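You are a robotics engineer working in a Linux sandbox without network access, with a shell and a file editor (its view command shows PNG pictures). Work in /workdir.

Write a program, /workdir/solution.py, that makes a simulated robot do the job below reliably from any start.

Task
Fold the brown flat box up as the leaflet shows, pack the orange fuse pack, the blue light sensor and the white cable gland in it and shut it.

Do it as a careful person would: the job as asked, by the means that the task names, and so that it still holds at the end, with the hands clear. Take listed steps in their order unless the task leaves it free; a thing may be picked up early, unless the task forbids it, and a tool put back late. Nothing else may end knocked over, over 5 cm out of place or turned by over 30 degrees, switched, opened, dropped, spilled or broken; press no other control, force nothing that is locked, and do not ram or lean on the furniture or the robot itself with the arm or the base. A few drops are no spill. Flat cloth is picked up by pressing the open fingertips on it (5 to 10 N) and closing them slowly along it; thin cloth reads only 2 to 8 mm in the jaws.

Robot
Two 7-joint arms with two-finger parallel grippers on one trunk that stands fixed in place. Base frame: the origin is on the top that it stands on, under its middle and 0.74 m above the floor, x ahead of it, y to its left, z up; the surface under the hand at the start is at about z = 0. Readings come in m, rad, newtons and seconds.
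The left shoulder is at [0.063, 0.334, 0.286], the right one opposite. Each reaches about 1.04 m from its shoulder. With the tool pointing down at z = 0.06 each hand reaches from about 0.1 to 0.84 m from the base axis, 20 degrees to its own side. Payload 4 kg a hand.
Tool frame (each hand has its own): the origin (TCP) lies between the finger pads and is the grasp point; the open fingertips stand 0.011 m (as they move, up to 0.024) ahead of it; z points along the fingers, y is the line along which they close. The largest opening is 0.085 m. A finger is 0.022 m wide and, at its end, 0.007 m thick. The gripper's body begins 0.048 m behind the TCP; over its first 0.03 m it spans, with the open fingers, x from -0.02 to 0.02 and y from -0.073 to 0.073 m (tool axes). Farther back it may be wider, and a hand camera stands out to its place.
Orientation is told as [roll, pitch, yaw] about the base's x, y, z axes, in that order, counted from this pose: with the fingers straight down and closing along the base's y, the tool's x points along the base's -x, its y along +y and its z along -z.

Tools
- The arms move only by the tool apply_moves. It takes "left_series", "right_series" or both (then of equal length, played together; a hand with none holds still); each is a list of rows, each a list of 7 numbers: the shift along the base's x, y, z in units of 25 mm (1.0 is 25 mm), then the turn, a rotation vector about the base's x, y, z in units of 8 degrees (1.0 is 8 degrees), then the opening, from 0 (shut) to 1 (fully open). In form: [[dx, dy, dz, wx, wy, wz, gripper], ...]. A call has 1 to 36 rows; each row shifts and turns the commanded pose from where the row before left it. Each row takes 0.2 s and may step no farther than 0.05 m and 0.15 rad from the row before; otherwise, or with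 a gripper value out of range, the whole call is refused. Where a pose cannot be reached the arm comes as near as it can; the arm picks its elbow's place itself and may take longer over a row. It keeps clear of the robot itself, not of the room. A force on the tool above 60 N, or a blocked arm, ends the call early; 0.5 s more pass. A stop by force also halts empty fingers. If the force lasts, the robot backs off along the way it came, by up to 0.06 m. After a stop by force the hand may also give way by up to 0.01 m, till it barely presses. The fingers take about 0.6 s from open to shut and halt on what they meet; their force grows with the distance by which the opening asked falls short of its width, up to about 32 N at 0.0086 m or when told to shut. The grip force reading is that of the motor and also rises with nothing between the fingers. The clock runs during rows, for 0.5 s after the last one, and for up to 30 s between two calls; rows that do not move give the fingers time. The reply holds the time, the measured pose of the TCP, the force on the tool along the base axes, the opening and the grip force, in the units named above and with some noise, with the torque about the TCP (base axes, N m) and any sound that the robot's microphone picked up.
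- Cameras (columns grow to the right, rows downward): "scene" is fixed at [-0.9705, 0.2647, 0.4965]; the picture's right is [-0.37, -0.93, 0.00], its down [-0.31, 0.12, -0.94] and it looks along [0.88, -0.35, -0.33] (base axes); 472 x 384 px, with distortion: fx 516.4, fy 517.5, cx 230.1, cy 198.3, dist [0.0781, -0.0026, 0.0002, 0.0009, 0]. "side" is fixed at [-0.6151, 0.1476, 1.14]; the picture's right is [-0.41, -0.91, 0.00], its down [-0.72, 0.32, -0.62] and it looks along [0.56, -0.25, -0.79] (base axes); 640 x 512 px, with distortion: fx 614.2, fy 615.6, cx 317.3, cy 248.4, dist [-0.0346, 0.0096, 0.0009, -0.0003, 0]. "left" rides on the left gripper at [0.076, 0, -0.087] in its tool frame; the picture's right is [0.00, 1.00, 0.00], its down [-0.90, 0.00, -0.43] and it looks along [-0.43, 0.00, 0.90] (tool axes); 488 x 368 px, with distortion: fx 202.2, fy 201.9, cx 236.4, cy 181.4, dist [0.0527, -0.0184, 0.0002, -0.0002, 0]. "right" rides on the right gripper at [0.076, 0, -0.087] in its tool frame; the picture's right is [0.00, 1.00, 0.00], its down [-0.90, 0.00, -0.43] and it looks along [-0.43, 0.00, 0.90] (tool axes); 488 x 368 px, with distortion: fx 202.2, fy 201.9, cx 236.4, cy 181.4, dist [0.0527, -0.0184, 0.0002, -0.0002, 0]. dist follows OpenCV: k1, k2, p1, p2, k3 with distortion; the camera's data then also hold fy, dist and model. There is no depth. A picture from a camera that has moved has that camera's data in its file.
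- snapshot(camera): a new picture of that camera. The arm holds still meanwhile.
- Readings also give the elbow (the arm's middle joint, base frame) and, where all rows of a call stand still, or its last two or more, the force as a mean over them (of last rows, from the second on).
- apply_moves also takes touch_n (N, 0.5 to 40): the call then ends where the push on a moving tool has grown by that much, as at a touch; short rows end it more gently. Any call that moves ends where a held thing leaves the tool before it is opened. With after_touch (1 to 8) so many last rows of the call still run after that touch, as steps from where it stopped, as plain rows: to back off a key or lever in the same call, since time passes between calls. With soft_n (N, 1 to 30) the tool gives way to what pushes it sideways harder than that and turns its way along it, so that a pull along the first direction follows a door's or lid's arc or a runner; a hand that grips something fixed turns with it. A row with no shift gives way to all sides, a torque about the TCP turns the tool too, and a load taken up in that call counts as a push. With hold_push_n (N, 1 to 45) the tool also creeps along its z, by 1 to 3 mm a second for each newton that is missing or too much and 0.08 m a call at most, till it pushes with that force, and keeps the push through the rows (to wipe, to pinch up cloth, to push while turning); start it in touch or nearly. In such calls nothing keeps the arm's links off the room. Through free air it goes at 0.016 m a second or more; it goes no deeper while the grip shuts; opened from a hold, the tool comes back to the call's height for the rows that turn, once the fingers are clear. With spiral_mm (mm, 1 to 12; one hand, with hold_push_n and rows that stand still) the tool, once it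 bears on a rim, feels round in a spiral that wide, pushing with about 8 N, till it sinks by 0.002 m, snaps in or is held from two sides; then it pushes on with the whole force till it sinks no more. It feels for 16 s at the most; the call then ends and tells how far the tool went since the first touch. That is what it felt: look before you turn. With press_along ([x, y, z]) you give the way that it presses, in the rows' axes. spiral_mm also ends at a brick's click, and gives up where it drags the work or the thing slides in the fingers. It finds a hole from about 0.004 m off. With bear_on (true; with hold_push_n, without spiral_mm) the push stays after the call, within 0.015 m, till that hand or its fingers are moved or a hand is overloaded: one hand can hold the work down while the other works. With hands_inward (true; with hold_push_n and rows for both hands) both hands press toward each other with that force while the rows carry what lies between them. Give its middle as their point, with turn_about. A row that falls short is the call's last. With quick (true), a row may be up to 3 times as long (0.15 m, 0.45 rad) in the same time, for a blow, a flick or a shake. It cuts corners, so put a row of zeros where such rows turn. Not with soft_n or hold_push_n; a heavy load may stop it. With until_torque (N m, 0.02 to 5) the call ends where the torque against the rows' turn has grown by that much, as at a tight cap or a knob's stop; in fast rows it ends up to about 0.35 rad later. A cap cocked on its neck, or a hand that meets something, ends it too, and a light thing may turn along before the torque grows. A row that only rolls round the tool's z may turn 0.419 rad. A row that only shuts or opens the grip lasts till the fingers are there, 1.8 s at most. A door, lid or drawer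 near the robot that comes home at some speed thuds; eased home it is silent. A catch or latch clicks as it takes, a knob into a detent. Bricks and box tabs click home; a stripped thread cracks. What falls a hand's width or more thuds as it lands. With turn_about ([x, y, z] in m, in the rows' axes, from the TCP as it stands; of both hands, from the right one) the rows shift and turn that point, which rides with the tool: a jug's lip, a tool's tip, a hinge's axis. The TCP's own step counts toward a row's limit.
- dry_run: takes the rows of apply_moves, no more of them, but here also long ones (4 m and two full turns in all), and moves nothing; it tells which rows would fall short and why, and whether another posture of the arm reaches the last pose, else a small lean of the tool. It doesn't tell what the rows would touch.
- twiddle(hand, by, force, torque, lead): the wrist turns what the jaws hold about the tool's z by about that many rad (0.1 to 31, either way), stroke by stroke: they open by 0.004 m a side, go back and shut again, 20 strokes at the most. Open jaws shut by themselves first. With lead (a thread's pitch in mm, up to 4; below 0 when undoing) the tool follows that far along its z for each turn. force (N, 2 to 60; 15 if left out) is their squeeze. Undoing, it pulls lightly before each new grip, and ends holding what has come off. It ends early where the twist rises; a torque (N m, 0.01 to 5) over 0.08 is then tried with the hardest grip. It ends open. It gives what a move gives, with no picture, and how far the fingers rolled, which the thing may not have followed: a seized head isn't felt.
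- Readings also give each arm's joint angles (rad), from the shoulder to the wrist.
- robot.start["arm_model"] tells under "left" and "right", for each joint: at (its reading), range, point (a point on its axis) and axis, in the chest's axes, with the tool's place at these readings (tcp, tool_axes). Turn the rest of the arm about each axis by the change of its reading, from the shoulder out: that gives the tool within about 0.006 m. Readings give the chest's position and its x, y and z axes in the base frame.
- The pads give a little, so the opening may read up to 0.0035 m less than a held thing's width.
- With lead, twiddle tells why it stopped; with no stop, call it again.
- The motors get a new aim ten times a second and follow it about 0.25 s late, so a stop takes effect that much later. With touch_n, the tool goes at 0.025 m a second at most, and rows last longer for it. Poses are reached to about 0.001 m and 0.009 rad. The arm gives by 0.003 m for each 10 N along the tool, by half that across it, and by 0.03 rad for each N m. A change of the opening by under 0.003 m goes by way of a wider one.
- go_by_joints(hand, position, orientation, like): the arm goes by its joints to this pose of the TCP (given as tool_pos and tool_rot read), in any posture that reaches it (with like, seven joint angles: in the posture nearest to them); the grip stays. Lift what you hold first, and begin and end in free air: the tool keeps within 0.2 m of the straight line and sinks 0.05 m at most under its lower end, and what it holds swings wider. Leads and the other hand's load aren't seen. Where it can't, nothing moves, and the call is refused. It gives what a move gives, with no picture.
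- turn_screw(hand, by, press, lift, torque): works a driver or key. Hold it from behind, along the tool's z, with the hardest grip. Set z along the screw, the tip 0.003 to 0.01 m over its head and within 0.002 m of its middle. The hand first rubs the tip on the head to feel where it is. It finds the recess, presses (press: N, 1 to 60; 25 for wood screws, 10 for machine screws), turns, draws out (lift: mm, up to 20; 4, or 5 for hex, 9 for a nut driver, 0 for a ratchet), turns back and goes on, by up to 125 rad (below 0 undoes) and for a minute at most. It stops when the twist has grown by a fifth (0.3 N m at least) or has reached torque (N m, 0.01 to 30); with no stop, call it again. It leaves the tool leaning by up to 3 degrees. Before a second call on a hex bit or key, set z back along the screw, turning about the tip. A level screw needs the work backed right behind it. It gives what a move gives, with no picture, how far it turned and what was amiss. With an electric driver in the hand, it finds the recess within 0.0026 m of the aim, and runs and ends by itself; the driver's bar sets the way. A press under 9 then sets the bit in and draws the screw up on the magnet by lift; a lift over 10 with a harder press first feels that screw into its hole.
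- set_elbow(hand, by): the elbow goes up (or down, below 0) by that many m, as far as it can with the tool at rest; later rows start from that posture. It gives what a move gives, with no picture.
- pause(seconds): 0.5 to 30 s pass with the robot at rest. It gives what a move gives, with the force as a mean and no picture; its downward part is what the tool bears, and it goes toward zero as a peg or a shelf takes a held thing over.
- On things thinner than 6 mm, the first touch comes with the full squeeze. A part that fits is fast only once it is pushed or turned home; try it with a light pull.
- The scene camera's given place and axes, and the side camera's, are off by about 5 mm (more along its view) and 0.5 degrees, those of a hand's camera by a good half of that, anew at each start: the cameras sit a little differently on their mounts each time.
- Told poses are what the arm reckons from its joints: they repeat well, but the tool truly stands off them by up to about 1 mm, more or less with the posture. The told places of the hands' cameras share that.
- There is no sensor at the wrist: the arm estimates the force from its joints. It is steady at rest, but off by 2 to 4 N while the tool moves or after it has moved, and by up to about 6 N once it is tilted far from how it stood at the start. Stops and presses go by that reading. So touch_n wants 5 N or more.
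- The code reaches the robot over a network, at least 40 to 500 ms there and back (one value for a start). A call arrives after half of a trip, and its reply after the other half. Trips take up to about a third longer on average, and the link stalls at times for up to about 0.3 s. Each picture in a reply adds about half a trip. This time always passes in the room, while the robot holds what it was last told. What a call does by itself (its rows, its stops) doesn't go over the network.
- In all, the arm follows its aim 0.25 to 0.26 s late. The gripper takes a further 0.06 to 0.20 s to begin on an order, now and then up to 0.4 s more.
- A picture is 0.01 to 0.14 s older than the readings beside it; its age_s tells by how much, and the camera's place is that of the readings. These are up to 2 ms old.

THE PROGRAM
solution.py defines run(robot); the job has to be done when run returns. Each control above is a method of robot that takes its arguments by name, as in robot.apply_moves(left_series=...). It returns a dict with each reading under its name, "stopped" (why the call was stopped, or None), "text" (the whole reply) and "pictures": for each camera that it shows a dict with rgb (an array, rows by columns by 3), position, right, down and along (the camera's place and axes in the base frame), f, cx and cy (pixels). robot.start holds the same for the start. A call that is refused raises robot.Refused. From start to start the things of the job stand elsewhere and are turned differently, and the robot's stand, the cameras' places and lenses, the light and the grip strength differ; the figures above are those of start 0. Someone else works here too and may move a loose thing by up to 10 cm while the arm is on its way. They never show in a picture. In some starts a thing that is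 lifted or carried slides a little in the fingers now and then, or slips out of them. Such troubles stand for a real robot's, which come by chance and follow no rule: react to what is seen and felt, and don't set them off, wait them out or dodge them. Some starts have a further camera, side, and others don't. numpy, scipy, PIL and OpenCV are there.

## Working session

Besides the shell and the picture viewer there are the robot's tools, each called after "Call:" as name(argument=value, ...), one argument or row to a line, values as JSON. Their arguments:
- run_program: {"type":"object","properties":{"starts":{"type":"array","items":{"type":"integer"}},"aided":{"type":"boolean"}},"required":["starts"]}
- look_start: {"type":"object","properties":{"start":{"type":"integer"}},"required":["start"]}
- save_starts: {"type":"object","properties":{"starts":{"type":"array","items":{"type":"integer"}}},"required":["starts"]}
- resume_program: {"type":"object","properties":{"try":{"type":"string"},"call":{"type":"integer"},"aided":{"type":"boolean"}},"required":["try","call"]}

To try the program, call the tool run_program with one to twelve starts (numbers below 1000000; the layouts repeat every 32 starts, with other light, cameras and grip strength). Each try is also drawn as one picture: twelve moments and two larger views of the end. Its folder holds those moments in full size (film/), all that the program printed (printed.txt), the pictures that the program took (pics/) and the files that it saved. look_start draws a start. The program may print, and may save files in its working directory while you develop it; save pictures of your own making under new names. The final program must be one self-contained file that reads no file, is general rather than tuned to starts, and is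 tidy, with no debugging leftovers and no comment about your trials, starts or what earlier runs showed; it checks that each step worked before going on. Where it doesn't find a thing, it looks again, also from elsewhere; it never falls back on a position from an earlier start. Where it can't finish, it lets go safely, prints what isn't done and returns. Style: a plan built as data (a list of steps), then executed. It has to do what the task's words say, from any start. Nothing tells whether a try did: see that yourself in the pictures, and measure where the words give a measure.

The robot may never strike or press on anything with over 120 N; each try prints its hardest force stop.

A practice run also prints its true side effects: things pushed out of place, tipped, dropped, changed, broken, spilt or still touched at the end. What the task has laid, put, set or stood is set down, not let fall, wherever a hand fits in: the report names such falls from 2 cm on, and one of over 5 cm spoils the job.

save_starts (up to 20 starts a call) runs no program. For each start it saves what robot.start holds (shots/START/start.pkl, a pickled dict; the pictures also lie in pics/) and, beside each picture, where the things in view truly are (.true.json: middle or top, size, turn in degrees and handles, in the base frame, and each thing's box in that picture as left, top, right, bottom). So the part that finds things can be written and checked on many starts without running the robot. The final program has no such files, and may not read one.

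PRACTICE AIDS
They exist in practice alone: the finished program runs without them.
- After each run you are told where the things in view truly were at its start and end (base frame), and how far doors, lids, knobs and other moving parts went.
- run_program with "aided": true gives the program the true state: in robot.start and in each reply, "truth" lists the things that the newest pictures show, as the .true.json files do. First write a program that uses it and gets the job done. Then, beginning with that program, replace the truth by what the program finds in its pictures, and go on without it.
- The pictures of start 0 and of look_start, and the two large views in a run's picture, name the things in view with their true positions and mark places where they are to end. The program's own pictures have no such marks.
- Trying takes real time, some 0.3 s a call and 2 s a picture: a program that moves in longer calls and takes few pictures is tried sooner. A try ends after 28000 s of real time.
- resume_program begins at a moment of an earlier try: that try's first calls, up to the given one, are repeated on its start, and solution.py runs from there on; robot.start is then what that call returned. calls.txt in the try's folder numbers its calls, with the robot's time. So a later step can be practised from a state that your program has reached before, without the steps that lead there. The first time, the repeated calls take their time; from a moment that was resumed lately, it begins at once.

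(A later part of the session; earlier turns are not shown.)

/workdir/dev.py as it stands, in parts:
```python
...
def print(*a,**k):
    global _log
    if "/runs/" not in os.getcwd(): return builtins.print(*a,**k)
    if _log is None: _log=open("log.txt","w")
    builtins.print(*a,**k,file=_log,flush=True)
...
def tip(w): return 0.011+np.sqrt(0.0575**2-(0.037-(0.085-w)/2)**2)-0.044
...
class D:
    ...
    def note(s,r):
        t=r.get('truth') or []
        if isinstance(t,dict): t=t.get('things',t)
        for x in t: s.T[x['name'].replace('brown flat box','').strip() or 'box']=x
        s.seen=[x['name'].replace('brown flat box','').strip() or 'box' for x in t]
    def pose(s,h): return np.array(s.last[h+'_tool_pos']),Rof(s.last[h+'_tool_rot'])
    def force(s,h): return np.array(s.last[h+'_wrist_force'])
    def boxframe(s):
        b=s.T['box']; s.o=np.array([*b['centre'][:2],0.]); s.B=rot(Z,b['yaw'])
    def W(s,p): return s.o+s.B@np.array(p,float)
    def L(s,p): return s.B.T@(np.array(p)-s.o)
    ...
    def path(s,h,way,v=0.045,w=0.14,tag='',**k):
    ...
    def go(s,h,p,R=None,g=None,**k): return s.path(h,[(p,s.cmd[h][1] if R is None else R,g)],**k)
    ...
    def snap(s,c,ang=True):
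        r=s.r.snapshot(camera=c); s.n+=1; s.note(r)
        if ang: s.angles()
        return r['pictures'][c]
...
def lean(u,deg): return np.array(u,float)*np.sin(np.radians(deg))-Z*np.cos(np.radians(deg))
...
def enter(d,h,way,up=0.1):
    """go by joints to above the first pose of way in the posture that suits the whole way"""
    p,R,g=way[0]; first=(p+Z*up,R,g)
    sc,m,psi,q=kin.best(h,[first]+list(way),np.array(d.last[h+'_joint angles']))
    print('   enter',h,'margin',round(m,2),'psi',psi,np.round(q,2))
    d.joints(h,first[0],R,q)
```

View /workdir/pics/s.png

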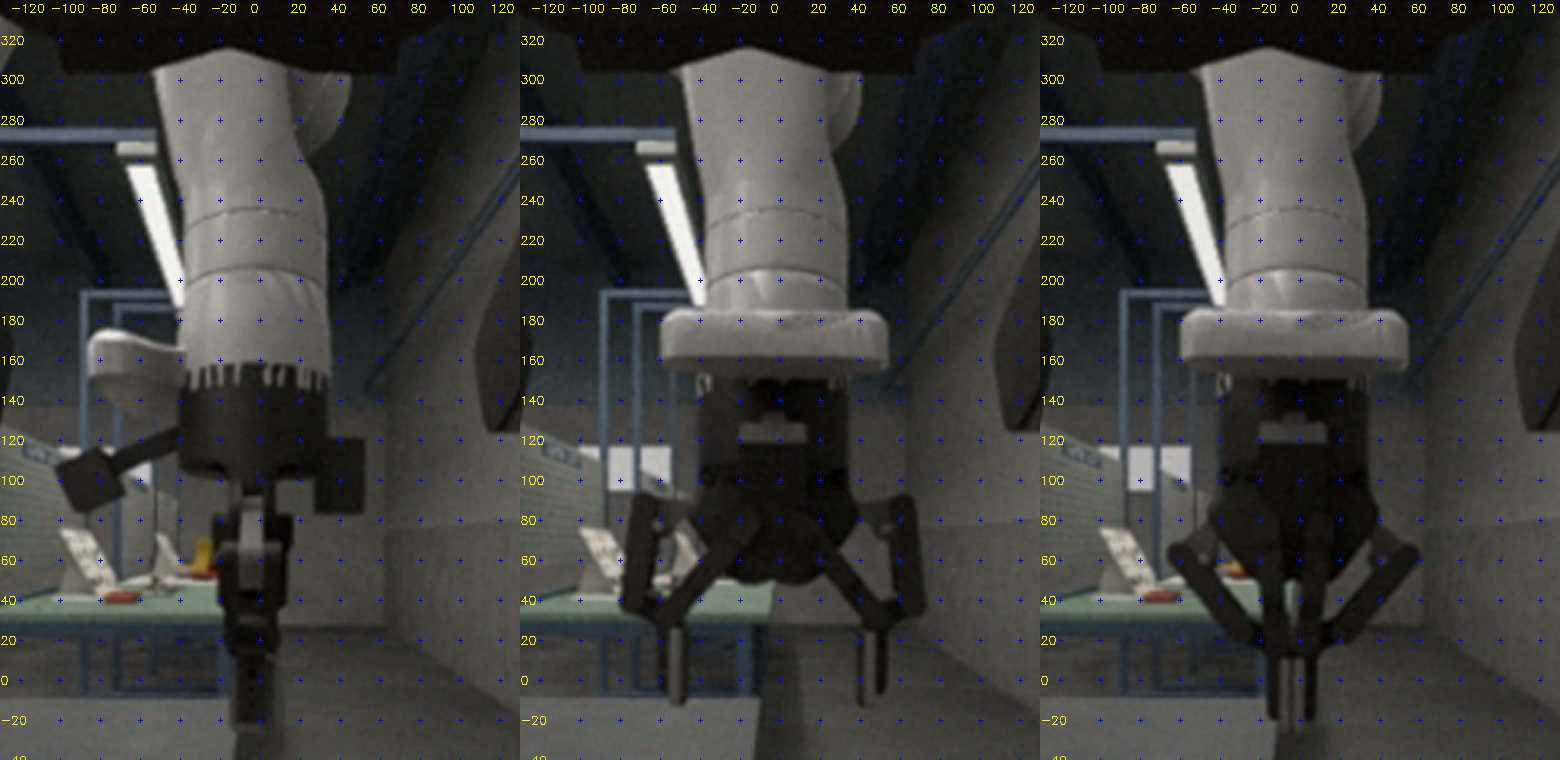

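```bash
cd /workdir; cat > lay.py <<'E'
import json,glob,pickle,numpy as np
def truth(s):
    T={}
    for f in glob.glob(f'/workdir/shots/{s}/pics/*.true.json'):
        for t in json.load(open(f))['things']: T[t['name']]=t
    return T
if __name__=='__main__':
  for s in range(32):
    T=truth(s); o=f'{s:2d}'
    for n in ('brown flat box','leaflet','orange fuse pack','blue light sensor','white cable gland'):
        t=T.get(n)
        if t is None: o+=' |      --       '; continue
        x,y=t['centre'][:2]; o+=f" | {(x-y)/2**.5*100:3.0f} {(x+y)/2**.5*100:3.0f} {t['yaw']:5.0f}"
    print(o)
E
python3 lay.py
```

```text
 0 |  20   1    80 |  21  34   -47 |  64  -1  -142 |  51 -13   -65 |  55  -5   -54
 1 |  44 -13    42 |  52  31   -40 |  72 -15   144 |  66  -6  -157 |  78   5   -26
 2 |  47  -5    41 |  33  26   -38 |  81 -20   135 |  83   7    -9 |  68   5    10
 3 |  43   3    70 |  33  31   -32 |  54 -20   -79 |  74 -12  -159 |  70  -2   -52
 4 |  49  -8    79 |  40  29   -62 |  76 -18   160 |  67   8    75 |  73  -6     7
 5 | -10  12     8 |   1  45   -89 |  17   8  -150 |  11  -9  -140 |  19  -5   -98
 6 |  46  -7    56 |  53  27   -55 |  86  -2  -125 |  76 -13    73 |  74  -0   -26
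 7 |  44 -10    59 |  41  22   -50 |  84   9  -178 |  90 -17   -86 |  77   3   -37
 8 |  22   1  -178 |      --        |  -7  18   -92 |   6  23    72 |      --       
 9 |  34  -3    44 |  30  26   -54 |  62 -19  -123 |  67 -10   -99 |  56   0   -42
10 |  47  -7    72 |  29  22   -39 |  74  -8   -48 |  73  10   -65 |  63   8    -9
11 |  44 -10    28 |  28  24   -25 |  81 -18   169 |  71 -12    55 |  62   8    -6
12 |  48  -5    25 |  41  30   -39 |  75 -12    34 |  62  13   -62 |  74   8   -38
13 |  28  -1    44 |  14  26   -38 |  58 -12    84 |  54 -20   -26 |  58   2   -33
14 |  51  -5    43 |  44  28   -39 |  80  -2   122 |  77 -11   -83 |  71  12   -51
15 |  45  -5    57 |  39  28   -35 |  76  14    48 |  74 -16  -105 |  72  -8   -66
16 |  56  -5    69 |  44  26   -36 |  83   6    68 |  73  15     5 |  74  -9   -41
17 |  45  -6    64 |  46  31   -45 |  82   8  -157 |  74  -4   136 |  65   9    -5
18 |  47  -7    70 |  44  31   -43 |  83 -11   132 |  67   3    19 |  75   8    -1
19 |  38  -2    43 |  22  28   -26 |  65 -11   100 |  62  13   116 |  67   4   -22
20 |  48  -7    18 |  42  29   -59 |  78  -6  -147 |  83   3   -38 |  69  -0   -65
21 |  14  12  -177 |      --        |   1  36   -97 |  -2  46   -70 |  -2  25   142
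22 |  28   2  -179 |      --        |   8  20   -15 |  -0  35  -128 |  -3  24   135
23 |  50  -5    59 |  32  24   -47 |  79 -13    29 |  64 -19    59 |  71   7   -48
24 |  45  -5    24 |  49  29   -56 |  73  -7    10 |  85  -4    23 |  78   0   -41
25 |  54   1    49 |  53  28   -44 |  65 -19    94 |  83 -15  -156 |  78   7   -40
26 |  45  -8    24 |  48  33   -49 |  85   7  -156 |  86  -9    29 |  70  10   -15
27 |  55  -3    51 |  42  25   -49 |  82 -16  -172 |  63 -21  -140 |  75   3   -61
28 |  46 -11    59 |  36  25   -35 |  68  13   -12 |  70 -21   126 |  75  -1   -19
29 |  45  -5    59 |  29  31   -35 |  56  21    20 |  69 -19   114 |  72  -0   -25
30 |  44 -12    50 |  20  24   -51 |  55  13  -124 |  73  -3   174 |  64   0   -37
31 |  29   9   171 |      --        |   5  15    93 |  10  26   137 |  -0  10    66
```

View /workdir/pics/all0.png

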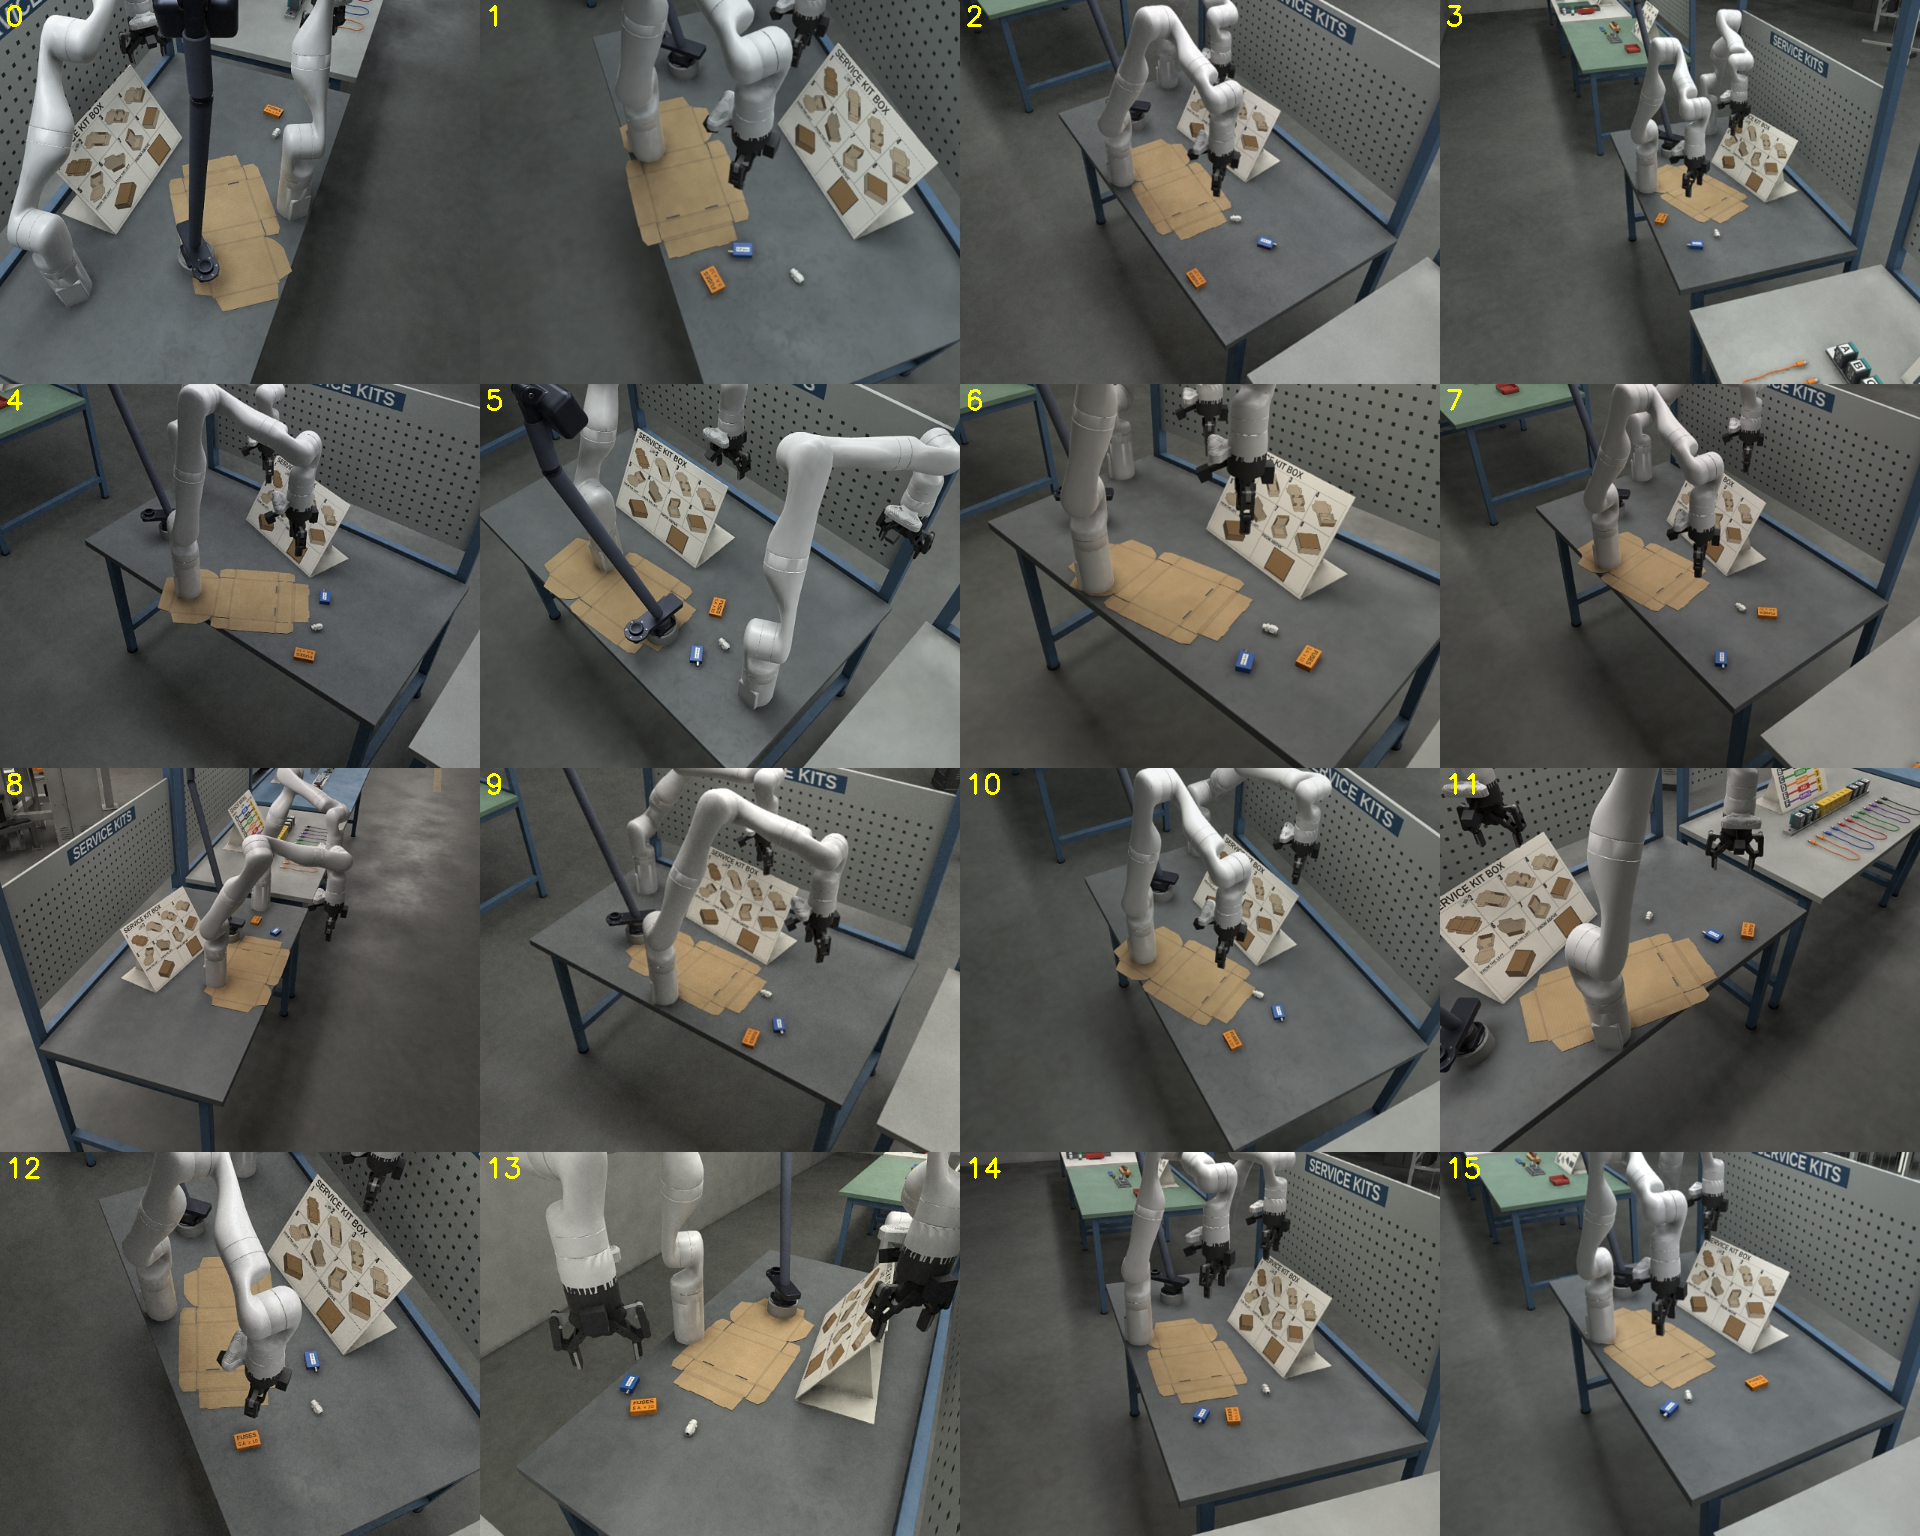

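```bash
cd /workdir; cut -c1-170 runs/010_start31/log.txt | head -60; cat runs/010_start31/calls.txt | head -8
```

```text
#1 t4.1  l p [-0.0086 -0.0098  0.0346] err [-0.  -0.2  0.5] F [0.4 1.1 2.5] w 0.0 34.1
#2 t5.5  l p [-0.0091 -0.0089  0.0265] err [-0.6  0.6 10.4] F [ 3.6 -5.2 22.2] w 0.0 33.6
   enter right margin 0.48 psi 0.0 [ 0.41  0.46  0.    1.89 -0.    0.79  2.57]
#3 t8.5 joints r p [-0.1654 -0.0003  0.1325] err [ 0.1 -0.3  0.3] F [-0.4  0.1 -0.1] w 0.0852 0.0
    q [0.372, 0.466, -0.051, 1.881, 0.033, 0.798, 2.55]
#4 t9.9  r p [-0.1657  0.0003  0.0321] err [-0.2  0.3 -0.1] F [-0.2 -0.6 -1.6] w 0.0 34.3
     box [-1.  1.  2.] 171.0 0 {'left side': 0.0, 'front wall': 0.0, 'left back ear': 0.0, 'left front ear': 0.0, 'back wall': 0.0, 'wall top': -0.0, 'right side': 0.0, '
#6 t11.1 low r p [-0.1655 -0.0002  0.0233] err [-0.  -0.2 -0.6] F [-0.6 -0.2  0.3] w 0.0 34.0
       ang 0.0 [-1.  1.  2.] 171.0 holder [ 3.8 -4.8 21.2]
#7 t12.3 r48 r p [-0.1592  0.0006  0.0244] err [-3.7  0.6  0.5] F [-4.8  1.5 -0.4] w 0.0 31.6
       ang 0.7 [-1.  1.  2.] 171.0 holder [ 3.8 -4.5 21.2]
#8 t13.1 r44 r p [-0.1583  0.0004  0.0251] err [-6.8  0.4  1.2] F [-10.3   1.9  -0.6] w 0.0 31.9
       ang 1.5 [-0.  1.  2.] 171.0 holder [ 4.8 -4.6 21. ]
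#9 t13.9 r40 r p [-0.1559  0.0002  0.0259] err [-8.4  0.2  2. ] F [-12.8   1.9  -0.7] w 0.0 31.6
       ang 1.7 [2. 1. 2.] 172.0 holder [ 6.3 -4.2 20.2]
#10 t14.9 th4 r p [-0.1555  0.0002  0.028 ] err [-8.1  0.2  1. ] F [-12.5   0.8  -1.7] w 0.0 31.7
       ang 4.3 [2. 1. 2.] 172.0 holder [ 6.4 -3.8 20.9]
#11 t15.9 th8 r p [-0.1551  0.0001  0.0314] err [-8.   0.1  1.6] F [-12.8   0.5  -1.5] w 0.0 32.1
       ang 8.1 [3. 1. 2.] 172.0 holder [ 6.5 -3.9 21.1]
#12 t17.0 th12 r p [-0.1548  0.0003  0.0343] err [-8.1  0.3  1.7] F [-11.8   0.1  -2.1] w 0.0 31.6
       ang 11.2 [3. 1. 2.] 172.0 holder [ 6.2 -4.2 21.1]
#13 t18.0 th16 r p [-0.1543  0.0004  0.0363] err [-8.3  0.4  1. ] F [-11.3   1.1  -2.1] w 0.0 32.2
       ang 13.8 [3. 1. 2.] 172.0 holder [ 6.2 -4.2 21.3]
#14 t19.0 th20 r p [-0.1535  0.0003  0.0393] err [-8.4  0.3  1.4] F [-12.1   0.3  -1.7] w 0.0 31.6
       ang 17.0 [3. 1. 2.] 172.0 holder [ 6.8 -4.7 21.3]
#15 t20.0 th25 r p [-0.1519  0.0003  0.0434] err [-8.2  0.3  2.3] F [-13.4   0.4  -0.6] w 0.0 31.8
       ang 21.9 [3. 1. 2.] 172.0 holder [ 6.8 -4.4 21. ]
#16 t21.1 th30 r p [-0.1507  0.0001  0.0466] err [-8.5  0.1  2.4] F [-12.6   1.2  -0.1] w 0.0 31.5
       ang 25.9 [3. 1. 2.] 172.0 holder [ 6.6 -4.5 20.9]
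#17 t22.5 th40 r p [-0.1468  0.0001  0.0532] err [-8.7  0.1  3.3] F [-14.3   2.6   2.5] w 0.0 32.2
       ang 34.5 [3. 1. 2.] 172.0 holder [ 6.5 -4.3 20.9]
#20 t24.2 rel r p [-0.1523 -0.0002  0.0613] err [-0.4 -0.2 -0.2] F [-1.6 -0.9 -2.3] w 0.0 33.7
       ang 12.4 [3. 1. 2.] 172.0 holder [ 6.5 -4.2 21.1]
1 4.1 s apply_moves
2 5.5 s apply_moves
3 8.5 s go_by_joints
4 9.9 s apply_moves
5 10.0 s snapshot
6 11.1 s apply_moves
7 12.3 s apply_moves
8 13.1 s apply_moves
```

```bash
cd /workdir; cat > mech.py <<'E'
from dev import *
def Rx(z,x):
    z=np.array(z,float);z/=np.linalg.norm(z);x=np.array(x,float);x=x-z*(x@z);x/=np.linalg.norm(x)
    return np.array([x,np.cross(z,x),z]).T
def at(d,p,R,w=0.,pt=(0,0,0)):
    """tool point pt (mm, from the tip centre) at box point p"""
    R=d.B@R; return d.W(np.array(p,float)/1000)-R@(np.array(pt)/1000+[0,0,tip(w/1000)]),R,w/1000
def tipat(d,h,pt=(0,0,0)):
    p,R=d.pose(h); return np.round(1000*d.L(p+R@(np.array(pt)/1000+[0,0,tip(d.last[h+'_gripper_width'])])),1)
SHORT={'left side':'LS','right side':'RS','left front ear':'LF','right front ear':'RF','left back ear':'LB','right back ear':'RB','front wall':'fw','wall top':'wt','inner wall':'iw','back wall':'bw','lid':'lid','lid flap':'flap','left lid wing':'LW','right lid wing':'RW'}
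def ang(d,*ks):
    b=d.T['box']
    return ' '.join(f"{v}={d.T[k]['now']}"+('' if k in d.seen else '?') for k,v in SHORT.items() if k in d.T and (v in ks or not ks))+f" box {np.round(1000*d.L(b['centre']))} {b['yaw']} {b['tilt']}"
def quiet(d):
    d.show=lambda *a,**k:None
def st(d,h,tag,way,ks=(),pt=(0,0,0),**k):
    d.path(h,list(way),**k)
    o='left' if h=='right' else 'right'
    print(f"#{d.n} {tag} tip",tipat(d,h,pt),'e',np.round(1000*d.B.T@(d.pose(h)[0]-d.cmd[h][0]),1),'F',np.round(d.B.T@d.force(h),1),'o',np.round(d.B.T@d.force(o)),ang(d,*ks))
E
cat > solution.py <<'E'
import sys; sys.path.insert(0,'/workdir')
from mech import *
def run(robot):
    d=D(robot); d.boxframe(); quiet(d)
    RH=Rx(lean(-Y,38),(0,1,0))
    d.go('right',d.pose('right')[0]+[0.05,-0.15,0.05])
    hw=[at(d,(0,45,h),RH) for h in (15,-9)]
    enter(d,'left',hw,0.15)
    d.path('left',hw[:1]); st(d,'left','hold',hw[1:],v=0.005)
    for sg,key in ((1,'RS'),(-1,'LS')):
        R=Rx(-Z,-sg*X); y=-50
        P=lambda r,h: at(d,(sg*(96.5+r),y,h),R,0,(11,0,0))
        A=lambda r,th: P(r*np.cos(np.radians(th)),r*np.sin(np.radians(th)))
        S=lambda tag,*way,v=0.004: st(d,'right',tag,way,(key,),(11,0,0),v=v)
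        enter(d,'right',[P(58,8),P(-20,35)])
        d.path('right',[P(58,60),P(58,8)]); d.snap('right',0)
        S('low',P(58,-0.3),P(40,-0.3))
        S('20',*[A(40,t) for t in (5,10,15,20)],v=0.002)
        S('45',*[A(40,t) for t in (30,45)],v=0.003)
        for r,h in ((15,32),(0,35),(-8,35),(-14,35)): S(f'r{r}',P(r,h))
        d.snap('right',0); d.snap('side',0)
        S('rel',P(15,35))
        for r in (-18,-22):
            S(f'r{r}',P(r,35)); S('rel',P(15,35))
        d.path('right',[P(15,130)]); d.snap('right',0)
E
```

```text
(no output)
```

Call:
run_program(
  starts=[14],
  aided=true,
)

```text
start 14: the program ran to its end; ended at 82 s after 42 calls; force stops 0; side effects: kit box is still touched; picture: runs/015_start14/film.png
truly, at the start (base frame, m): brown flat box middle [0.325, -0.393, 0.002], turned 43.0 degrees; orange fuse pack middle [0.55, -0.58, 0.009], turned 122.0 degrees; brown flat box inside top [0.323, -0.392, 0.003], turned 43.0 degrees; blue light sensor middle [0.468, -0.624, 0.009], turned -83.0 degrees; white cable gland middle [0.588, -0.413, 0.01], turned -51.0 degrees; leaflet middle [0.51, -0.116, 0.133], turned -39.0 degrees; brown flat box front wall middle [0.397, -0.472, 0.002], turned to -0.0 degrees (shut 90.0, open 0.0); brown flat box wall top middle [0.417, -0.493, 0.002], turned to -0.0 degrees (shut 90.0, open 0.0); brown flat box inner wall middle [0.436, -0.514, 0.002], turned to -0.0 degrees (shut 90.0, open 0.0); brown flat box right front ear middle [0.487, -0.39, 0.002], turned to -0.0 degrees (shut 90.0, open 0.0); brown flat box right side middle [0.414, -0.31, 0.002], turned to 0.0 degrees (shut 90.0, open 0.0); brown flat box left front ear middle [0.308, -0.555, 0.002], turned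 to -0.0 degrees (shut 90.0, open 0.0); brown flat box right back ear middle [0.342, -0.232, 0.002], turned to 0.0 degrees (shut 90.0, open 0.0); brown flat box right lid wing middle [0.262, -0.161, 0.002], turned to 0.0 degrees (shut 90.0, open 0.0); brown flat box left side middle [0.235, -0.476, 0.002], turned to 0.0 degrees (shut 90.0, open 0.0); brown flat box back wall middle [0.252, -0.315, 0.002], turned to -0.0 degrees (shut 90.0, open 0.0)
truly, at the end (base frame, m): brown flat box middle [0.323, -0.401, 0.002], turned 42.0 degrees; orange fuse pack middle [0.55, -0.58, 0.009], turned 122.0 degrees; brown flat box inside top [0.322, -0.399, 0.003], turned 42.0 degrees; blue light sensor middle [0.468, -0.624, 0.009], turned -83.0 degrees; white cable gland middle [0.588, -0.413, 0.01], turned -51.0 degrees; brown flat box back wall middle [0.252, -0.32, 0.002], turned to 0.2 degrees (shut 90.0, open 0.0); brown flat box right back ear middle [0.343, -0.24, 0.002], turned to 0.2 degrees (shut 90.0, open 0.0); brown flat box left back ear middle [0.161, -0.402, 0.002], turned to 0.2 degrees (shut 90.0, open 0.0); brown flat box right side middle [0.414, -0.319, 0.002], turned to 0.1 degrees (shut 90.0, open 0.0); brown flat box left side middle [0.232, -0.482, 0.002], turned to 0.1 degrees (shut 90.0, open 0.0); brown flat box lid middle [0.184, -0.244, 0.002], turned to -0.2 degrees (shut 90.0, open 0.0); brown flat box left front ear middle [0.304, -0.562, 0.002], turned to 0.0 degrees (shut 90.0, open 0.0); brown flat box front wall middle [0.395, -0.481, 0.002], turned to 0.0 degrees (shut 90.0, open 0.0); brown flat box right lid wing middle [0.265, -0.168, 0.002], turned to -0.0 degrees (shut 90.0, open 0.0); brown flat box left lid wing middle [0.098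, -0.316, 0.002], turned to -0.0 degrees (shut 90.0, open 0.0); brown flat box wall top middle [0.414, -0.502, 0.002], turned to 0.0 degrees (shut 90.0, open 0.0)
truly, parts that move: brown flat box front wall turns from 90 (shut) to 0 (open) degrees: -0 at the start, -0 to 0.2 on the way, 0 at the end; brown flat box wall top turns from 90 (shut) to 0 (open) degrees: -0 at the start, -0 to -0 on the way, 0 at the end; brown flat box inner wall turns from 90 (shut) to 0 (open) degrees: -0 at the start, -0 to -0 on the way, 0 at the end; brown flat box right front ear turns from 90 (shut) to 0 (open) degrees: -0 at the start, -0 to -0 on the way, -0 at the end; brown flat box right side turns from 90 (shut) to 0 (open) degrees: 0 at the start, 0 to 0.8 on the way, 0.1 at the end; brown flat box left front ear turns from 90 (shut) to 0 (open) degrees: -0 at the start, -0 to -0 on the way, 0 at the end; brown flat box right back ear turns from 90 (shut) to 0 (open) degrees: 0 at the start, 0 to 0.2 on the way, 0.2 at the end; brown flat box right lid wing turns from 90 (shut) to 0 (open) degrees: 0 at the start, 0 to 0 on the way, -0 at the end
```

```bash
cd /workdir; ./lastlog; ./sheet 3 1
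```

```text
runs/015_start14
   enter left margin 1.03 psi 0.0 [ 1.4   0.74 -0.    1.4   0.72  0.54  2.03]
    q [1.414, 0.738, 0.028, 1.401, 0.688, 0.529, 2.042]
#4 hold tip [-1.2 41.8  9.1] e [-1.1 -2.9 17.9] F [ 5.6  4.8 23.5] o [ 0. -1.  1.] LS=0.1 RS=0.1 LF=-0.0? RF=-0.0 LB=0.2 RB=0.2 fw=0.2 wt=0.0 iw=-0.0? bw=0.2 lid=-0.2 LW=0.0 RW=0.0 box [-2. -2.  2.] 43.0 0
   enter right margin 0.42 psi 0.0 [ 0.03  0.48 -0.    1.86  0.    0.81 -2.42]
    q [0.01, 0.478, -0.028, 1.861, 0.024, 0.801, -2.445]
#8 low tip [141.1 -52.5   0.9] e [ 4.3 -2.4  1.4] F [ 6.3 -4.7  0.9] o [ 4.  2. 22.] RS=0.8 box [-5. -4.  2.] 42.0 0
#9 20 tip [133.1 -50.1  14. ] e [-0.9 -0.2  0.3] F [-1.8 -2.2  0.5] o [ 3.  1. 21.] RS=0.0 box [-6. -4.  2.] 42.0 0
#10 45 tip [124.  -50.8  28.3] e [-0.7 -0.9 -0. ] F [ 0.7 -0.7  0.7] o [ 3.  1. 22.] RS=0.1 box [-6. -4.  2.] 42.0 0
#11 r15 tip [110.9 -51.5  32.3] e [-0.6 -1.6  0.3] F [ 0.1 -0.2  0.9] o [ 3.  1. 21.] RS=0.1 box [-6. -4.  2.] 42.0 0
#12 r0 tip [ 95.3 -50.8  34.7] e [-1.1 -0.9 -0.3] F [-0.8 -1.7 -0.1] o [ 3.  1. 21.] RS=0.1 box [-6. -4.  2.] 42.0 0
#13 r-8 tip [ 88.3 -50.6  35.3] e [-0.2 -0.7  0.3] F [-0.2 -1.2  1. ] o [ 3.  1. 21.] RS=0.1 box [-6. -4.  2.] 42.0 0
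#14 r-14 tip [ 82.3 -50.8  35.6] e [-0.2 -0.9  0.6] F [-0.6 -1.8  0.7] o [ 3.  1. 21.] RS=0.1 box [-6. -4.  2.] 42.0 0
#17 rel tip [111.2 -50.8  35.2] e [-0.2 -0.8  0.2] F [-1.5 -2.5  0.5] o [ 3.  1. 21.] RS=0.1 box [-6. -4.  2.] 42.0 0
#18 r-18 tip [ 77.7 -50.9  35.1] e [-0.8 -1.   0.1] F [-1.1 -3.5  0.5] o [ 3.  1. 21.] RS=0.1 box [-6. -4.  2.] 42.0 0
#19 rel tip [111.2 -50.6  35.3] e [-0.2 -0.7  0.3] F [-0.8 -4.2  1.1] o [ 3.  1. 21.] RS=0.1 box [-6. -4.  2.] 42.0 0
#20 r-22 tip [ 74.4 -51.2  35.1] e [-0.1 -1.3  0.1] F [-1.1 -1.5 -0.1] o [ 3.  1. 21.] RS=0.1 box [-6. -4.  2.] 42.0 0
#21 rel tip [111.2 -50.6  35.3] e [-0.2 -0.7  0.3] F [-0.7 -1.2  0.6] o [ 3.  1. 21.] RS=0.1 box [-6. -4.  2.] 42.0 0
   enter right margin 0.13 psi 0.0 [-0.87  0.22 -0.    2.29 -0.    0.63  1.62]
    q [-0.892, 0.222, -0.024, 2.293, 0.017, 0.625, 1.604]
#27 low tip [-138.5  -51.2    2.3] e [-1.8 -1.1  2.7] F [-3.8 -1.2  9.4] o [ 3.  1. 21.] LS=-0.0 box [-6. -4.  2.] 42.0 0
#28 20 tip [-134.2  -49.8   13.6] e [ 0.   0.3 -0. ] F [-2.6 -3.1  0.7] o [ 3.  1. 21.] LS=0.1 box [-6. -4.  2.] 42.0 0
#29 45 tip [-124.4  -50.    28.4] e [0.5 0.1 0.2] F [-0.6 -1.9  0.9] o [ 3.  1. 21.] LS=0.1 box [-6. -4.  2.] 42.0 0
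#30 r15 tip [-110.7  -49.5   32.1] e [0.9 0.5 0.2] F [-0.7 -0.6 -0.2] o [ 3.  1. 21.] LS=0.1 box [-6. -4.  2.] 42.0 0
#31 r0 tip [-96.1 -49.7  34.6] e [ 0.6  0.4 -0.3] F [-1.8 -0.9  1.1] o [ 2.  1. 21.] LS=0.1 box [-6. -4.  2.] 42.0 0
#32 r-8 tip [-88.1 -49.5  35.2] e [0.5 0.6 0.3] F [-2.3 -2.1  0.3] o [ 3.  1. 21.] LS=0.1 box [-6. -4.  2.] 42.0 0
#33 r-14 tip [-82.1 -49.5  35. ] e [0.5 0.5 0.1] F [-0.9 -1.9  1.9] o [ 2.  1. 21.] LS=0.1 box [-6. -4.  2.] 42.0 0
#36 rel tip [-111.   -49.4   35.2] e [0.6 0.7 0.3] F [-0.4 -2.8  1.9] o [ 3.  1. 21.] LS=0.1 box [-6. -4.  2.] 42.0 0
#37 r-18 tip [-78.1 -49.9  35.1] e [0.5 0.2 0.2] F [-0.8 -1.3  1.4] o [ 3.  1. 21.] LS=0.1 box [-7. -4.  2.] 42.0 0
#38 rel tip [-111.6  -49.8   35.2] e [-0.   0.3  0.3] F [-0.9 -1.5 -0.9] o [ 3.  1. 21.] LS=0.1 box [-7. -4.  2.] 42.0 0
#39 r-22 tip [-74.6 -49.3  34.5] e [-0.   0.8 -0.4] F [-0.2 -2.7  0.6] o [ 3.  1. 21.] LS=0.1 box [-7. -4.  2.] 42.0 0
#40 rel tip [-111.4  -49.6   34.9] e [ 0.2  0.5 -0. ] F [-0.9 -2.   1.7] o [ 3.  1. 20.] LS=0.1 box [-7. -4.  2.] 42.0 0
/workdir/runs/015_start14 8
```

```bash
cd /workdir; cat >> mech.py <<'E'
def press(d,h,F,F0,axes=(1,1,1),n=4,c=0.5,tol=2,lim=14):
    """bring the force on the tool (box axes) to F"""
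    for i in range(n):
        e=(np.array(F,float)-d.B.T@(d.force(h)-F0))*axes
        if np.abs(e).max()<tol: break
        step=-e*c; step*=min(1,lim/np.linalg.norm(step))
        d.go(h,d.cmd[h][0]+d.B@step/1000,v=0.004)
        print('     press',h,tipat(d,h),np.round(d.B.T@(d.force(h)-F0),1))
def cmdtip(d,h,pt=(0,0,0)):
    p,R,w=d.cmd[h]; return 1000*d.L(p+R@(np.array(pt)/1000+[0,0,tip(w)]))
E
cat > solution.py <<'E'
import sys; sys.path.insert(0,'/workdir')
from mech import *
def run(robot):
    d=D(robot); d.boxframe(); quiet(d)
    RH=Rx(lean(-Y,38),(0,1,0))
    d.go('right',d.pose('right')[0]+[0.05,-0.15,0.05])
    hw=[at(d,(0,45,h),RH) for h in (15,3)]
    enter(d,'left',hw,0.15)
    d.path('left',hw[:1]); FL=d.force('left'); st(d,'left','hold',hw[1:],v=0.005)
    press(d,'left',(0,0,36),FL,n=6)
    for sg,key in ((1,'RS'),(-1,'LS')):
        d.boxframe()
        R=Rx(-Z,-sg*X); y=-50
        P=lambda r,h: at(d,(sg*(96.5+r),y,h),R,0,(11,0,0))
        S=lambda tag,*way,v=0.004: st(d,'right',tag,way,(key,),(11,0,0),v=v)
        enter(d,'right',[P(58,8),P(-20,35)])
        d.path('right',[P(58,60),P(58,6)]); d.snap('right',0); F0=d.force('right')
        S('low',P(58,-1.5),P(44,-1.5))
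        press(d,'right',(sg*20,0,3),F0)
        c=cmdtip(d,'right',(11,0,0)); r0=sg*c[0]-96.5; y=c[1]; h0=c[2]
        A=lambda th: P(r0-51.5*(1-np.cos(np.radians(th)))+th/45*6,h0+51.5*np.sin(np.radians(th))*0.92)
        S('10',*[A(t) for t in (5,10)],v=0.002)
        S('20',*[A(t) for t in (15,20)],v=0.002)
        S('45',*[A(t) for t in (30,45)],v=0.003)
        if d.T[{'RS':'right side','LS':'left side'}[key]]['now']<20: return
        for r,h in ((5,35),(-8,35),(-14,35)): S(f'r{r}',P(r,h))
        d.snap('right',0); d.snap('side',0)
        S('rel',P(15,35))
        for r in (-18,-22):
            S(f'r{r}',P(r,35)); S('rel',P(15,35))
        d.path('right',[P(15,130)]); d.snap('right',0)
E
```

```text
(no output)
```

Call:
run_program(
  starts=[14],
  aided=true,
)

```text
start 14: the program ran to its end; ended at 73 s after 42 calls; force stops 0; side effects: kit box is still touched; picture: runs/016_start14/film.png
truly, at the start (base frame, m): brown flat box middle [0.325, -0.393, 0.002], turned 43.0 degrees; orange fuse pack middle [0.55, -0.58, 0.009], turned 122.0 degrees; brown flat box inside top [0.323, -0.392, 0.003], turned 43.0 degrees; blue light sensor middle [0.468, -0.624, 0.009], turned -83.0 degrees; white cable gland middle [0.588, -0.413, 0.01], turned -51.0 degrees; leaflet middle [0.51, -0.116, 0.133], turned -39.0 degrees; brown flat box front wall middle [0.397, -0.472, 0.002], turned to -0.0 degrees (shut 90.0, open 0.0); brown flat box wall top middle [0.417, -0.493, 0.002], turned to -0.0 degrees (shut 90.0, open 0.0); brown flat box inner wall middle [0.436, -0.514, 0.002], turned to -0.0 degrees (shut 90.0, open 0.0); brown flat box right front ear middle [0.487, -0.39, 0.002], turned to -0.0 degrees (shut 90.0, open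 0.0); brown flat box right side middle [0.414, -0.31, 0.002], turned to 0.0 degrees (shut 90.0, open 0.0); brown flat box left front ear middle [0.308, -0.555, 0.002], turned to -0.0 degrees (shut 90.0, open 0.0); brown flat box right back ear middle [0.342, -0.232, 0.002], turned to 0.0 degrees (shut 90.0, open 0.0); brown flat box right lid wing middle [0.262, -0.161, 0.002], turned to 0.0 degrees (shut 90.0, open 0.0); brown flat box left side middle [0.235, -0.476, 0.002], turned to 0.0 degrees (shut 90.0, open 0.0); brown flat box back wall middle [0.252, -0.315, 0.002], turned to -0.0 degrees (shut 90.0, open 0.0)
truly, at the end (base frame, m): brown flat box middle [0.326, -0.394, 0.001], turned 42.0 degrees; orange fuse pack middle [0.55, -0.58, 0.009], turned 122.0 degrees; brown flat box inside top [0.325, -0.392, 0.003], turned 42.0 degrees; blue light sensor middle [0.468, -0.624, 0.009], turned -83.0 degrees; white cable gland middle [0.588, -0.413, 0.01], turned -51.0 degrees; brown flat box back wall middle [0.254, -0.314, 0.002], turned to 0.3 degrees (shut 90.0, open 0.0); brown flat box left side middle [0.236, -0.476, 0.002], turned to 0.1 degrees (shut 90.0, open 0.0); brown flat box left front ear middle [0.308, -0.555, 0.002], turned to 0.0 degrees (shut 90.0, open 0.0); brown flat box right back ear middle [0.339, -0.238, 0.02], turned to 0.4 degrees (shut 90.0, open 0.0); brown flat box right side middle [0.411, -0.317, 0.02], turned to 45.9 degrees (shut 90.0, open 0.0); brown flat box left back ear middle [0.164, -0.397, 0.002], turned to 0.6 degrees (shut 90.0, open 0.0); brown flat box lid middle [0.186, -0.239, 0.002], turned to -0.4 degrees (shut 90.0, open 0.0); brown flat box front wall middle [0.398, -0.473, 0.002], turned to 0.5 degrees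 (shut 90.0, open 0.0); brown flat box wall top middle [0.418, -0.494, 0.002], turned to -0.0 degrees (shut 90.0, open 0.0); brown flat box right lid wing middle [0.266, -0.161, 0.002], turned to -0.0 degrees (shut 90.0, open 0.0); brown flat box left lid wing middle [0.101, -0.311, 0.002], turned to 0.0 degrees (shut 90.0, open 0.0)
truly, parts that move: brown flat box front wall turns from 90 (shut) to 0 (open) degrees: -0 at the start, -0 to 0.5 on the way, 0.5 at the end; brown flat box wall top turns from 90 (shut) to 0 (open) degrees: -0 at the start, -0 to -0 on the way, -0 at the end; brown flat box inner wall turns from 90 (shut) to 0 (open) degrees: -0 at the start, -0 to -0 on the way, -0 at the end; brown flat box right front ear turns from 90 (shut) to 0 (open) degrees: -0 at the start, -0 to -0 on the way, 0 at the end; brown flat box right side turns from 90 (shut) to 0 (open) degrees: 0 at the start, 0 to 93.9 on the way, 45.9 at the end; brown flat box left front ear turns from 90 (shut) to 0 (open) degrees: -0 at the start, -0 to -0 on the way, 0 at the end; brown flat box right back ear turns from 90 (shut) to 0 (open) degrees: 0 at the start, 0 to 0.4 on the way, 0.4 at the end; brown flat box right lid wing turns from 90 (shut) to 0 (open) degrees: 0 at the start, 0 to 0 on the way, -0 at the end
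```

```bash
cd /workdir; ./lastlog; ./sheet 3 1
```

```text
runs/016_start14
   enter left margin 1.03 psi 0.0 [ 1.4   0.74 -0.    1.4   0.72  0.54  2.03]
    q [1.414, 0.74, 0.024, 1.398, 0.693, 0.534, 2.037]
#4 hold tip [-0.5 43.7  9.4] e [-0.5 -1.2  6.3] F [3.8 1.5 8.5] o [ 1. -1.  1.] LS=0.0 RS=0.0 LF=-0.0? RF=-0.0 LB=0.0 RB=0.0 fw=-0.0 wt=-0.0 iw=-0.0? bw=0.0 lid=-0.0 LW=0.0 RW=0.0 box [-1. -1.  2.] 43.0 0
     press left [-0.7 43.   9.1] [ 4.   6.3 25.3]
     press left [-0.6 43.   9.1] [ 2.7  4.7 30.3]
     press left [-0.6 43.   9.2] [ 1.6  2.3 32.8]
     press left [-0.6 42.9  9.2] [ 1.   1.8 34.7]
   enter right margin 0.42 psi 0.0 [ 0.03  0.48 -0.    1.86 -0.    0.81 -2.42]
    q [0.003, 0.476, -0.028, 1.861, 0.016, 0.801, -2.429]
#12 low tip [146.1 -50.7   0.1] e [ 5.3 -0.6  1.8] F [ 9.7 -0.7  1. ] o [ 4.  1. 35.] RS=0.4 box [-1. -1.  1.] 43.0 0
     press right [155.  -51.9  -0.1] [12.3 -2.8  2. ]
     press right [151.7 -53.3   0.3] [12.3 -0.7  1.3]
     press right [148.  -54.9  -0.1] [14.7 -3.   2.3]
     press right [146.6 -55.7  -0. ] [13.2 -1.2  6. ]
#17 10 tip [133.6 -56.3   5.1] e [ 7.3 -3.4  1.4] F [10.8 -5.7 -1.7] o [-1.  1. 33.] RS=6.1 box [-10.   1.   1.] 40.0 0
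#18 20 tip [131.9 -56.2  12.9] e [ 6.6 -3.3  1.3] F [10.4 -5.6 -1.6] o [-2.  1. 33.] RS=14.9 box [-11.   0.   1.] 39.0 0
#19 45 tip [122.5 -55.2  31.9] e [ 5.9 -2.4  3. ] F [10.  -2.3  3.7] o [-2.  1. 32.] RS=37.8 box [-11.   0.   1.] 39.0 0
#20 r5 tip [110.8 -54.7  42.6] e [ 8.8 -1.9  7.9] F [12.8 -0.6 14.4] o [-2.  1. 33.] RS=55.6 box [-11.   0.   1.] 39.0 0
#21 r-8 tip [ 99.  -54.1  48.4] e [10.  -1.3 13.6] F [11.7  2.  26.7] o [-2.  0. 32.] RS=70.3 box [-11.   0.   1.] 39.0 0
#22 r-14 tip [ 90.6 -53.7  50.4] e [ 7.8 -0.9 15.6] F [10.1  4.4 30.6] o [-2.  0. 32.] RS=80.0 box [-11.   0.   1.] 39.0 0
#25 rel tip [115.7 -55.7  38.6] e [ 4.  -2.9  3.7] F [ 5.2 -3.9  6.9] o [-2.  0. 32.] RS=48.2 box [-11.   0.   1.] 39.0 0
#26 r-18 tip [ 84.7 -53.6  51.5] e [ 6.  -0.8 16.6] F [ 7.   4.7 36.5] o [-2. -0. 32.] RS=86.5 box [-11.   0.   1.] 39.0 0
#27 rel tip [115.4 -56.   38.8] e [ 3.7 -3.2  3.9] F [ 3.  -4.7  6.2] o [-1. -0. 32.] RS=48.2 box [-11.   0.   1.] 39.0 0
#28 r-22 tip [ 77.9 -53.3  51.2] e [ 3.3 -0.6 16.3] F [ 0.6  4.5 37.9] o [-2.  0. 32.] RS=93.9 box [-11.  -0.   1.] 39.0 0
#29 rel tip [115. -56.  39.] e [ 3.3 -3.2  4.1] F [ 5.5 -4.5  6.4] o [-2. -0. 32.] RS=48.4 box [-11.  -0.   1.] 39.0 0
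   enter right margin 0.1 psi 0.0 [-0.93  0.21 -0.    2.32  0.    0.62  1.61]
    q [-0.939, 0.204, 0.002, 2.32, -0.003, 0.616, 1.621]
#35 low tip [-144.1  -51.2   -0.4] e [-3.5 -0.9  1.2] F [-8.3 -3.3  3.5] o [-2.  1. 33.] LS=0.0 box [3. 0. 1.] 40.0 0
     press right [-150.6  -52.4   -0. ] [-12.8  -1.1   2.6]
     press right [-147.3  -53.5   -0.3] [-15.9  -1.5   5.3]
     press right [-145.5  -54.6   -0.3] [-16.   -2.    3.2]
     press right [-143.7  -55.5    0.1] [-13.6  -2.3   2.4]
#40 10 tip [-131.2  -56.1    6.7] e [-3.4 -2.9  0.2] F [-8.9 -5.  -1.4] o [ 4.  5. 35.] LS=8.0 box [13.  1.  1.] 42.0 0
#41 20 tip [-129.6  -55.    13.6] e [-2.8 -1.8 -0.9] F [-10.7  -4.3   0.3] o [ 4.  5. 35.] LS=14.1 box [13.  1.  1.] 42.0 0
#42 45 tip [-117.7  -52.8   31.8] e [ 0.3  0.2 -0.1] F [-0.7 -1.4  1.3] o [ 4.  5. 35.] LS=0.1 box [13.  1.  1.] 42.0 0
/workdir/runs/016_start14 5
```

```bash
cd /workdir; cat >> mech.py <<'E'
import glob
def keep(d):
    os.makedirs('st',exist_ok=True); pickle.dump((d.cmd,d.T,d.o,d.B,d.last),open(f'st/{d.n}.pkl','wb'))
def start(robot,tr=None,n=None):
    d=D(robot); quiet(d)
    if tr:
        d.cmd,T,d.o,d.B,d.last=pickle.load(open(glob.glob(f'/workdir/runs/{tr}*/st/{n}.pkl')[0],'rb')); d.T={**T,**d.T}; d.n=n
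    else: d.boxframe()
    d.show=lambda *a,**k: keep(d)
    return d
def both(d,tag,ways,ks=(),pts=None,v=0.004,w=0.12,**k):
    rows={h:[] for h in ways}
    for i in range(len(next(iter(ways.values())))):
        n=max(len(d.rows(h,[ways[h][i]],v,w)[0]) for h in ways)
        for h in ways:
            p,R,g=d.cmd[h]; q,Q,gg=ways[h][i]; gg=g if gg is None else gg
            r=Rot.from_matrix(Q@R.T).as_rotvec()
            rows[h]+=[[*map(float,(q-p)/n/0.025),*map(float,np.degrees(r)/n/8),float(np.clip((g+(gg-g)*(j+1)/n)/0.085,0,1))] for j in range(n)]
            d.cmd[h]=[np.array(q),Q,gg]
    for i in range(0,len(rows[h]),36):
        d.last=d.r.apply_moves(**{h+'_series':rows[h][i:i+36] for h in ways},**k); d.n+=1; d.note(d.last)
        odd=[l for l in d.last['text'].split('\n') if not l.startswith(('left_','right_','chest','clock')) and 'joints allow' not in l]
        if d.last['stopped'] or odd: print('   !!',d.last['stopped'],odd)
        if d.last['stopped']:
            for h in ways: d.cmd[h][:2]=d.pose(h)
            break
    keep(d)
    print(f"#{d.n} {tag}",*[f"{h[0]} {tipat(d,h,(pts or {}).get(h,(0,0,0)))} e{np.round(1000*d.B.T@(d.pose(h)[0]-d.cmd[h][0]))} F{np.round(d.B.T@d.force(h))}" for h in ways],ang(d,*ks))
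def wait(d,t,*ks):
    d.last=d.r.pause(seconds=t); d.n+=1; d.note(d.last); keep(d); print(f'#{d.n} wait {t}',ang(d,*ks))
E
cat > solution.py <<'E'
import sys; sys.path.insert(0,'/workdir')
from mech import *
def run(robot):
    d=start(robot)
    R={'left':Rx(lean(-Y,25),-X),'right':Rx(lean(Y,15),-X)}
    pts={'left':(11,0,0),'right':(-11,0,0)}; sg={'left':1,'right':-1}
    low={'left':7*np.sin(np.radians(25)),'right':7*np.sin(np.radians(15))}
    P=lambda h,r,z: at(d,(sg[h]*(96.5+r),0,z+low[h]),R[h],0,pts[h])
    S=lambda tag,*rz,v=0.004: both(d,tag,{h:[P(h,*a) for a in rz] for h in R},('LS','RS'),pts,v=v)
    d.go('right',d.pose('right')[0]+[0.0,-0.2,0.05])
    for h in ('right','left'): enter(d,h,[P(h,58,8),P(h,-20,35)])
    S('down',(58,60),(58,6),v=0.04); d.snap('left',0)
    S('low',(58,-1.5),(44,-1.5))
    S('sq',(38,-1.5))
    A=lambda th: (38-51.5*(1-np.cos(np.radians(th)))+th/45*7,-1.5+51.5*np.sin(np.radians(th))*0.92)
    S('10',A(5),A(10),v=0.002);S('20',A(15),A(20),v=0.002);S('45',A(30),A(45),v=0.003)
    S('rel',(58,33)); d.snap('side',0); wait(d,3,'LS','RS')
    B=lambda th,dr: (51.5*np.cos(np.radians(th))-dr,max(2,51.5*np.sin(np.radians(th))-14))
    S('again',(58,4),B(22,0))
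    S('60',*[B(t,6) for t in (25,35,45,60)])
    S('90',*[B(t,4) for t in (75,90)]); d.snap('side',0)
    S('rel',(45,20),v=0.01); wait(d,3,'LS','RS')
    S('90',B(60,0),B(75,4),B(90,4),v=0.008); wait(d,15,'LS','RS')
    S('rel',(45,20),v=0.01); wait(d,3,'LS','RS')
    for r,z in ((-16,35),(-24,30),(-30,24)):
        S('over',B(60,0),B(75,4),B(90,4),(r,z),v=0.008); d.snap('side',0)
        S('rel',(0,35),(45,20),v=0.01)
    wait(d,20,'LS','RS')
E
```

```text
(no output)
```

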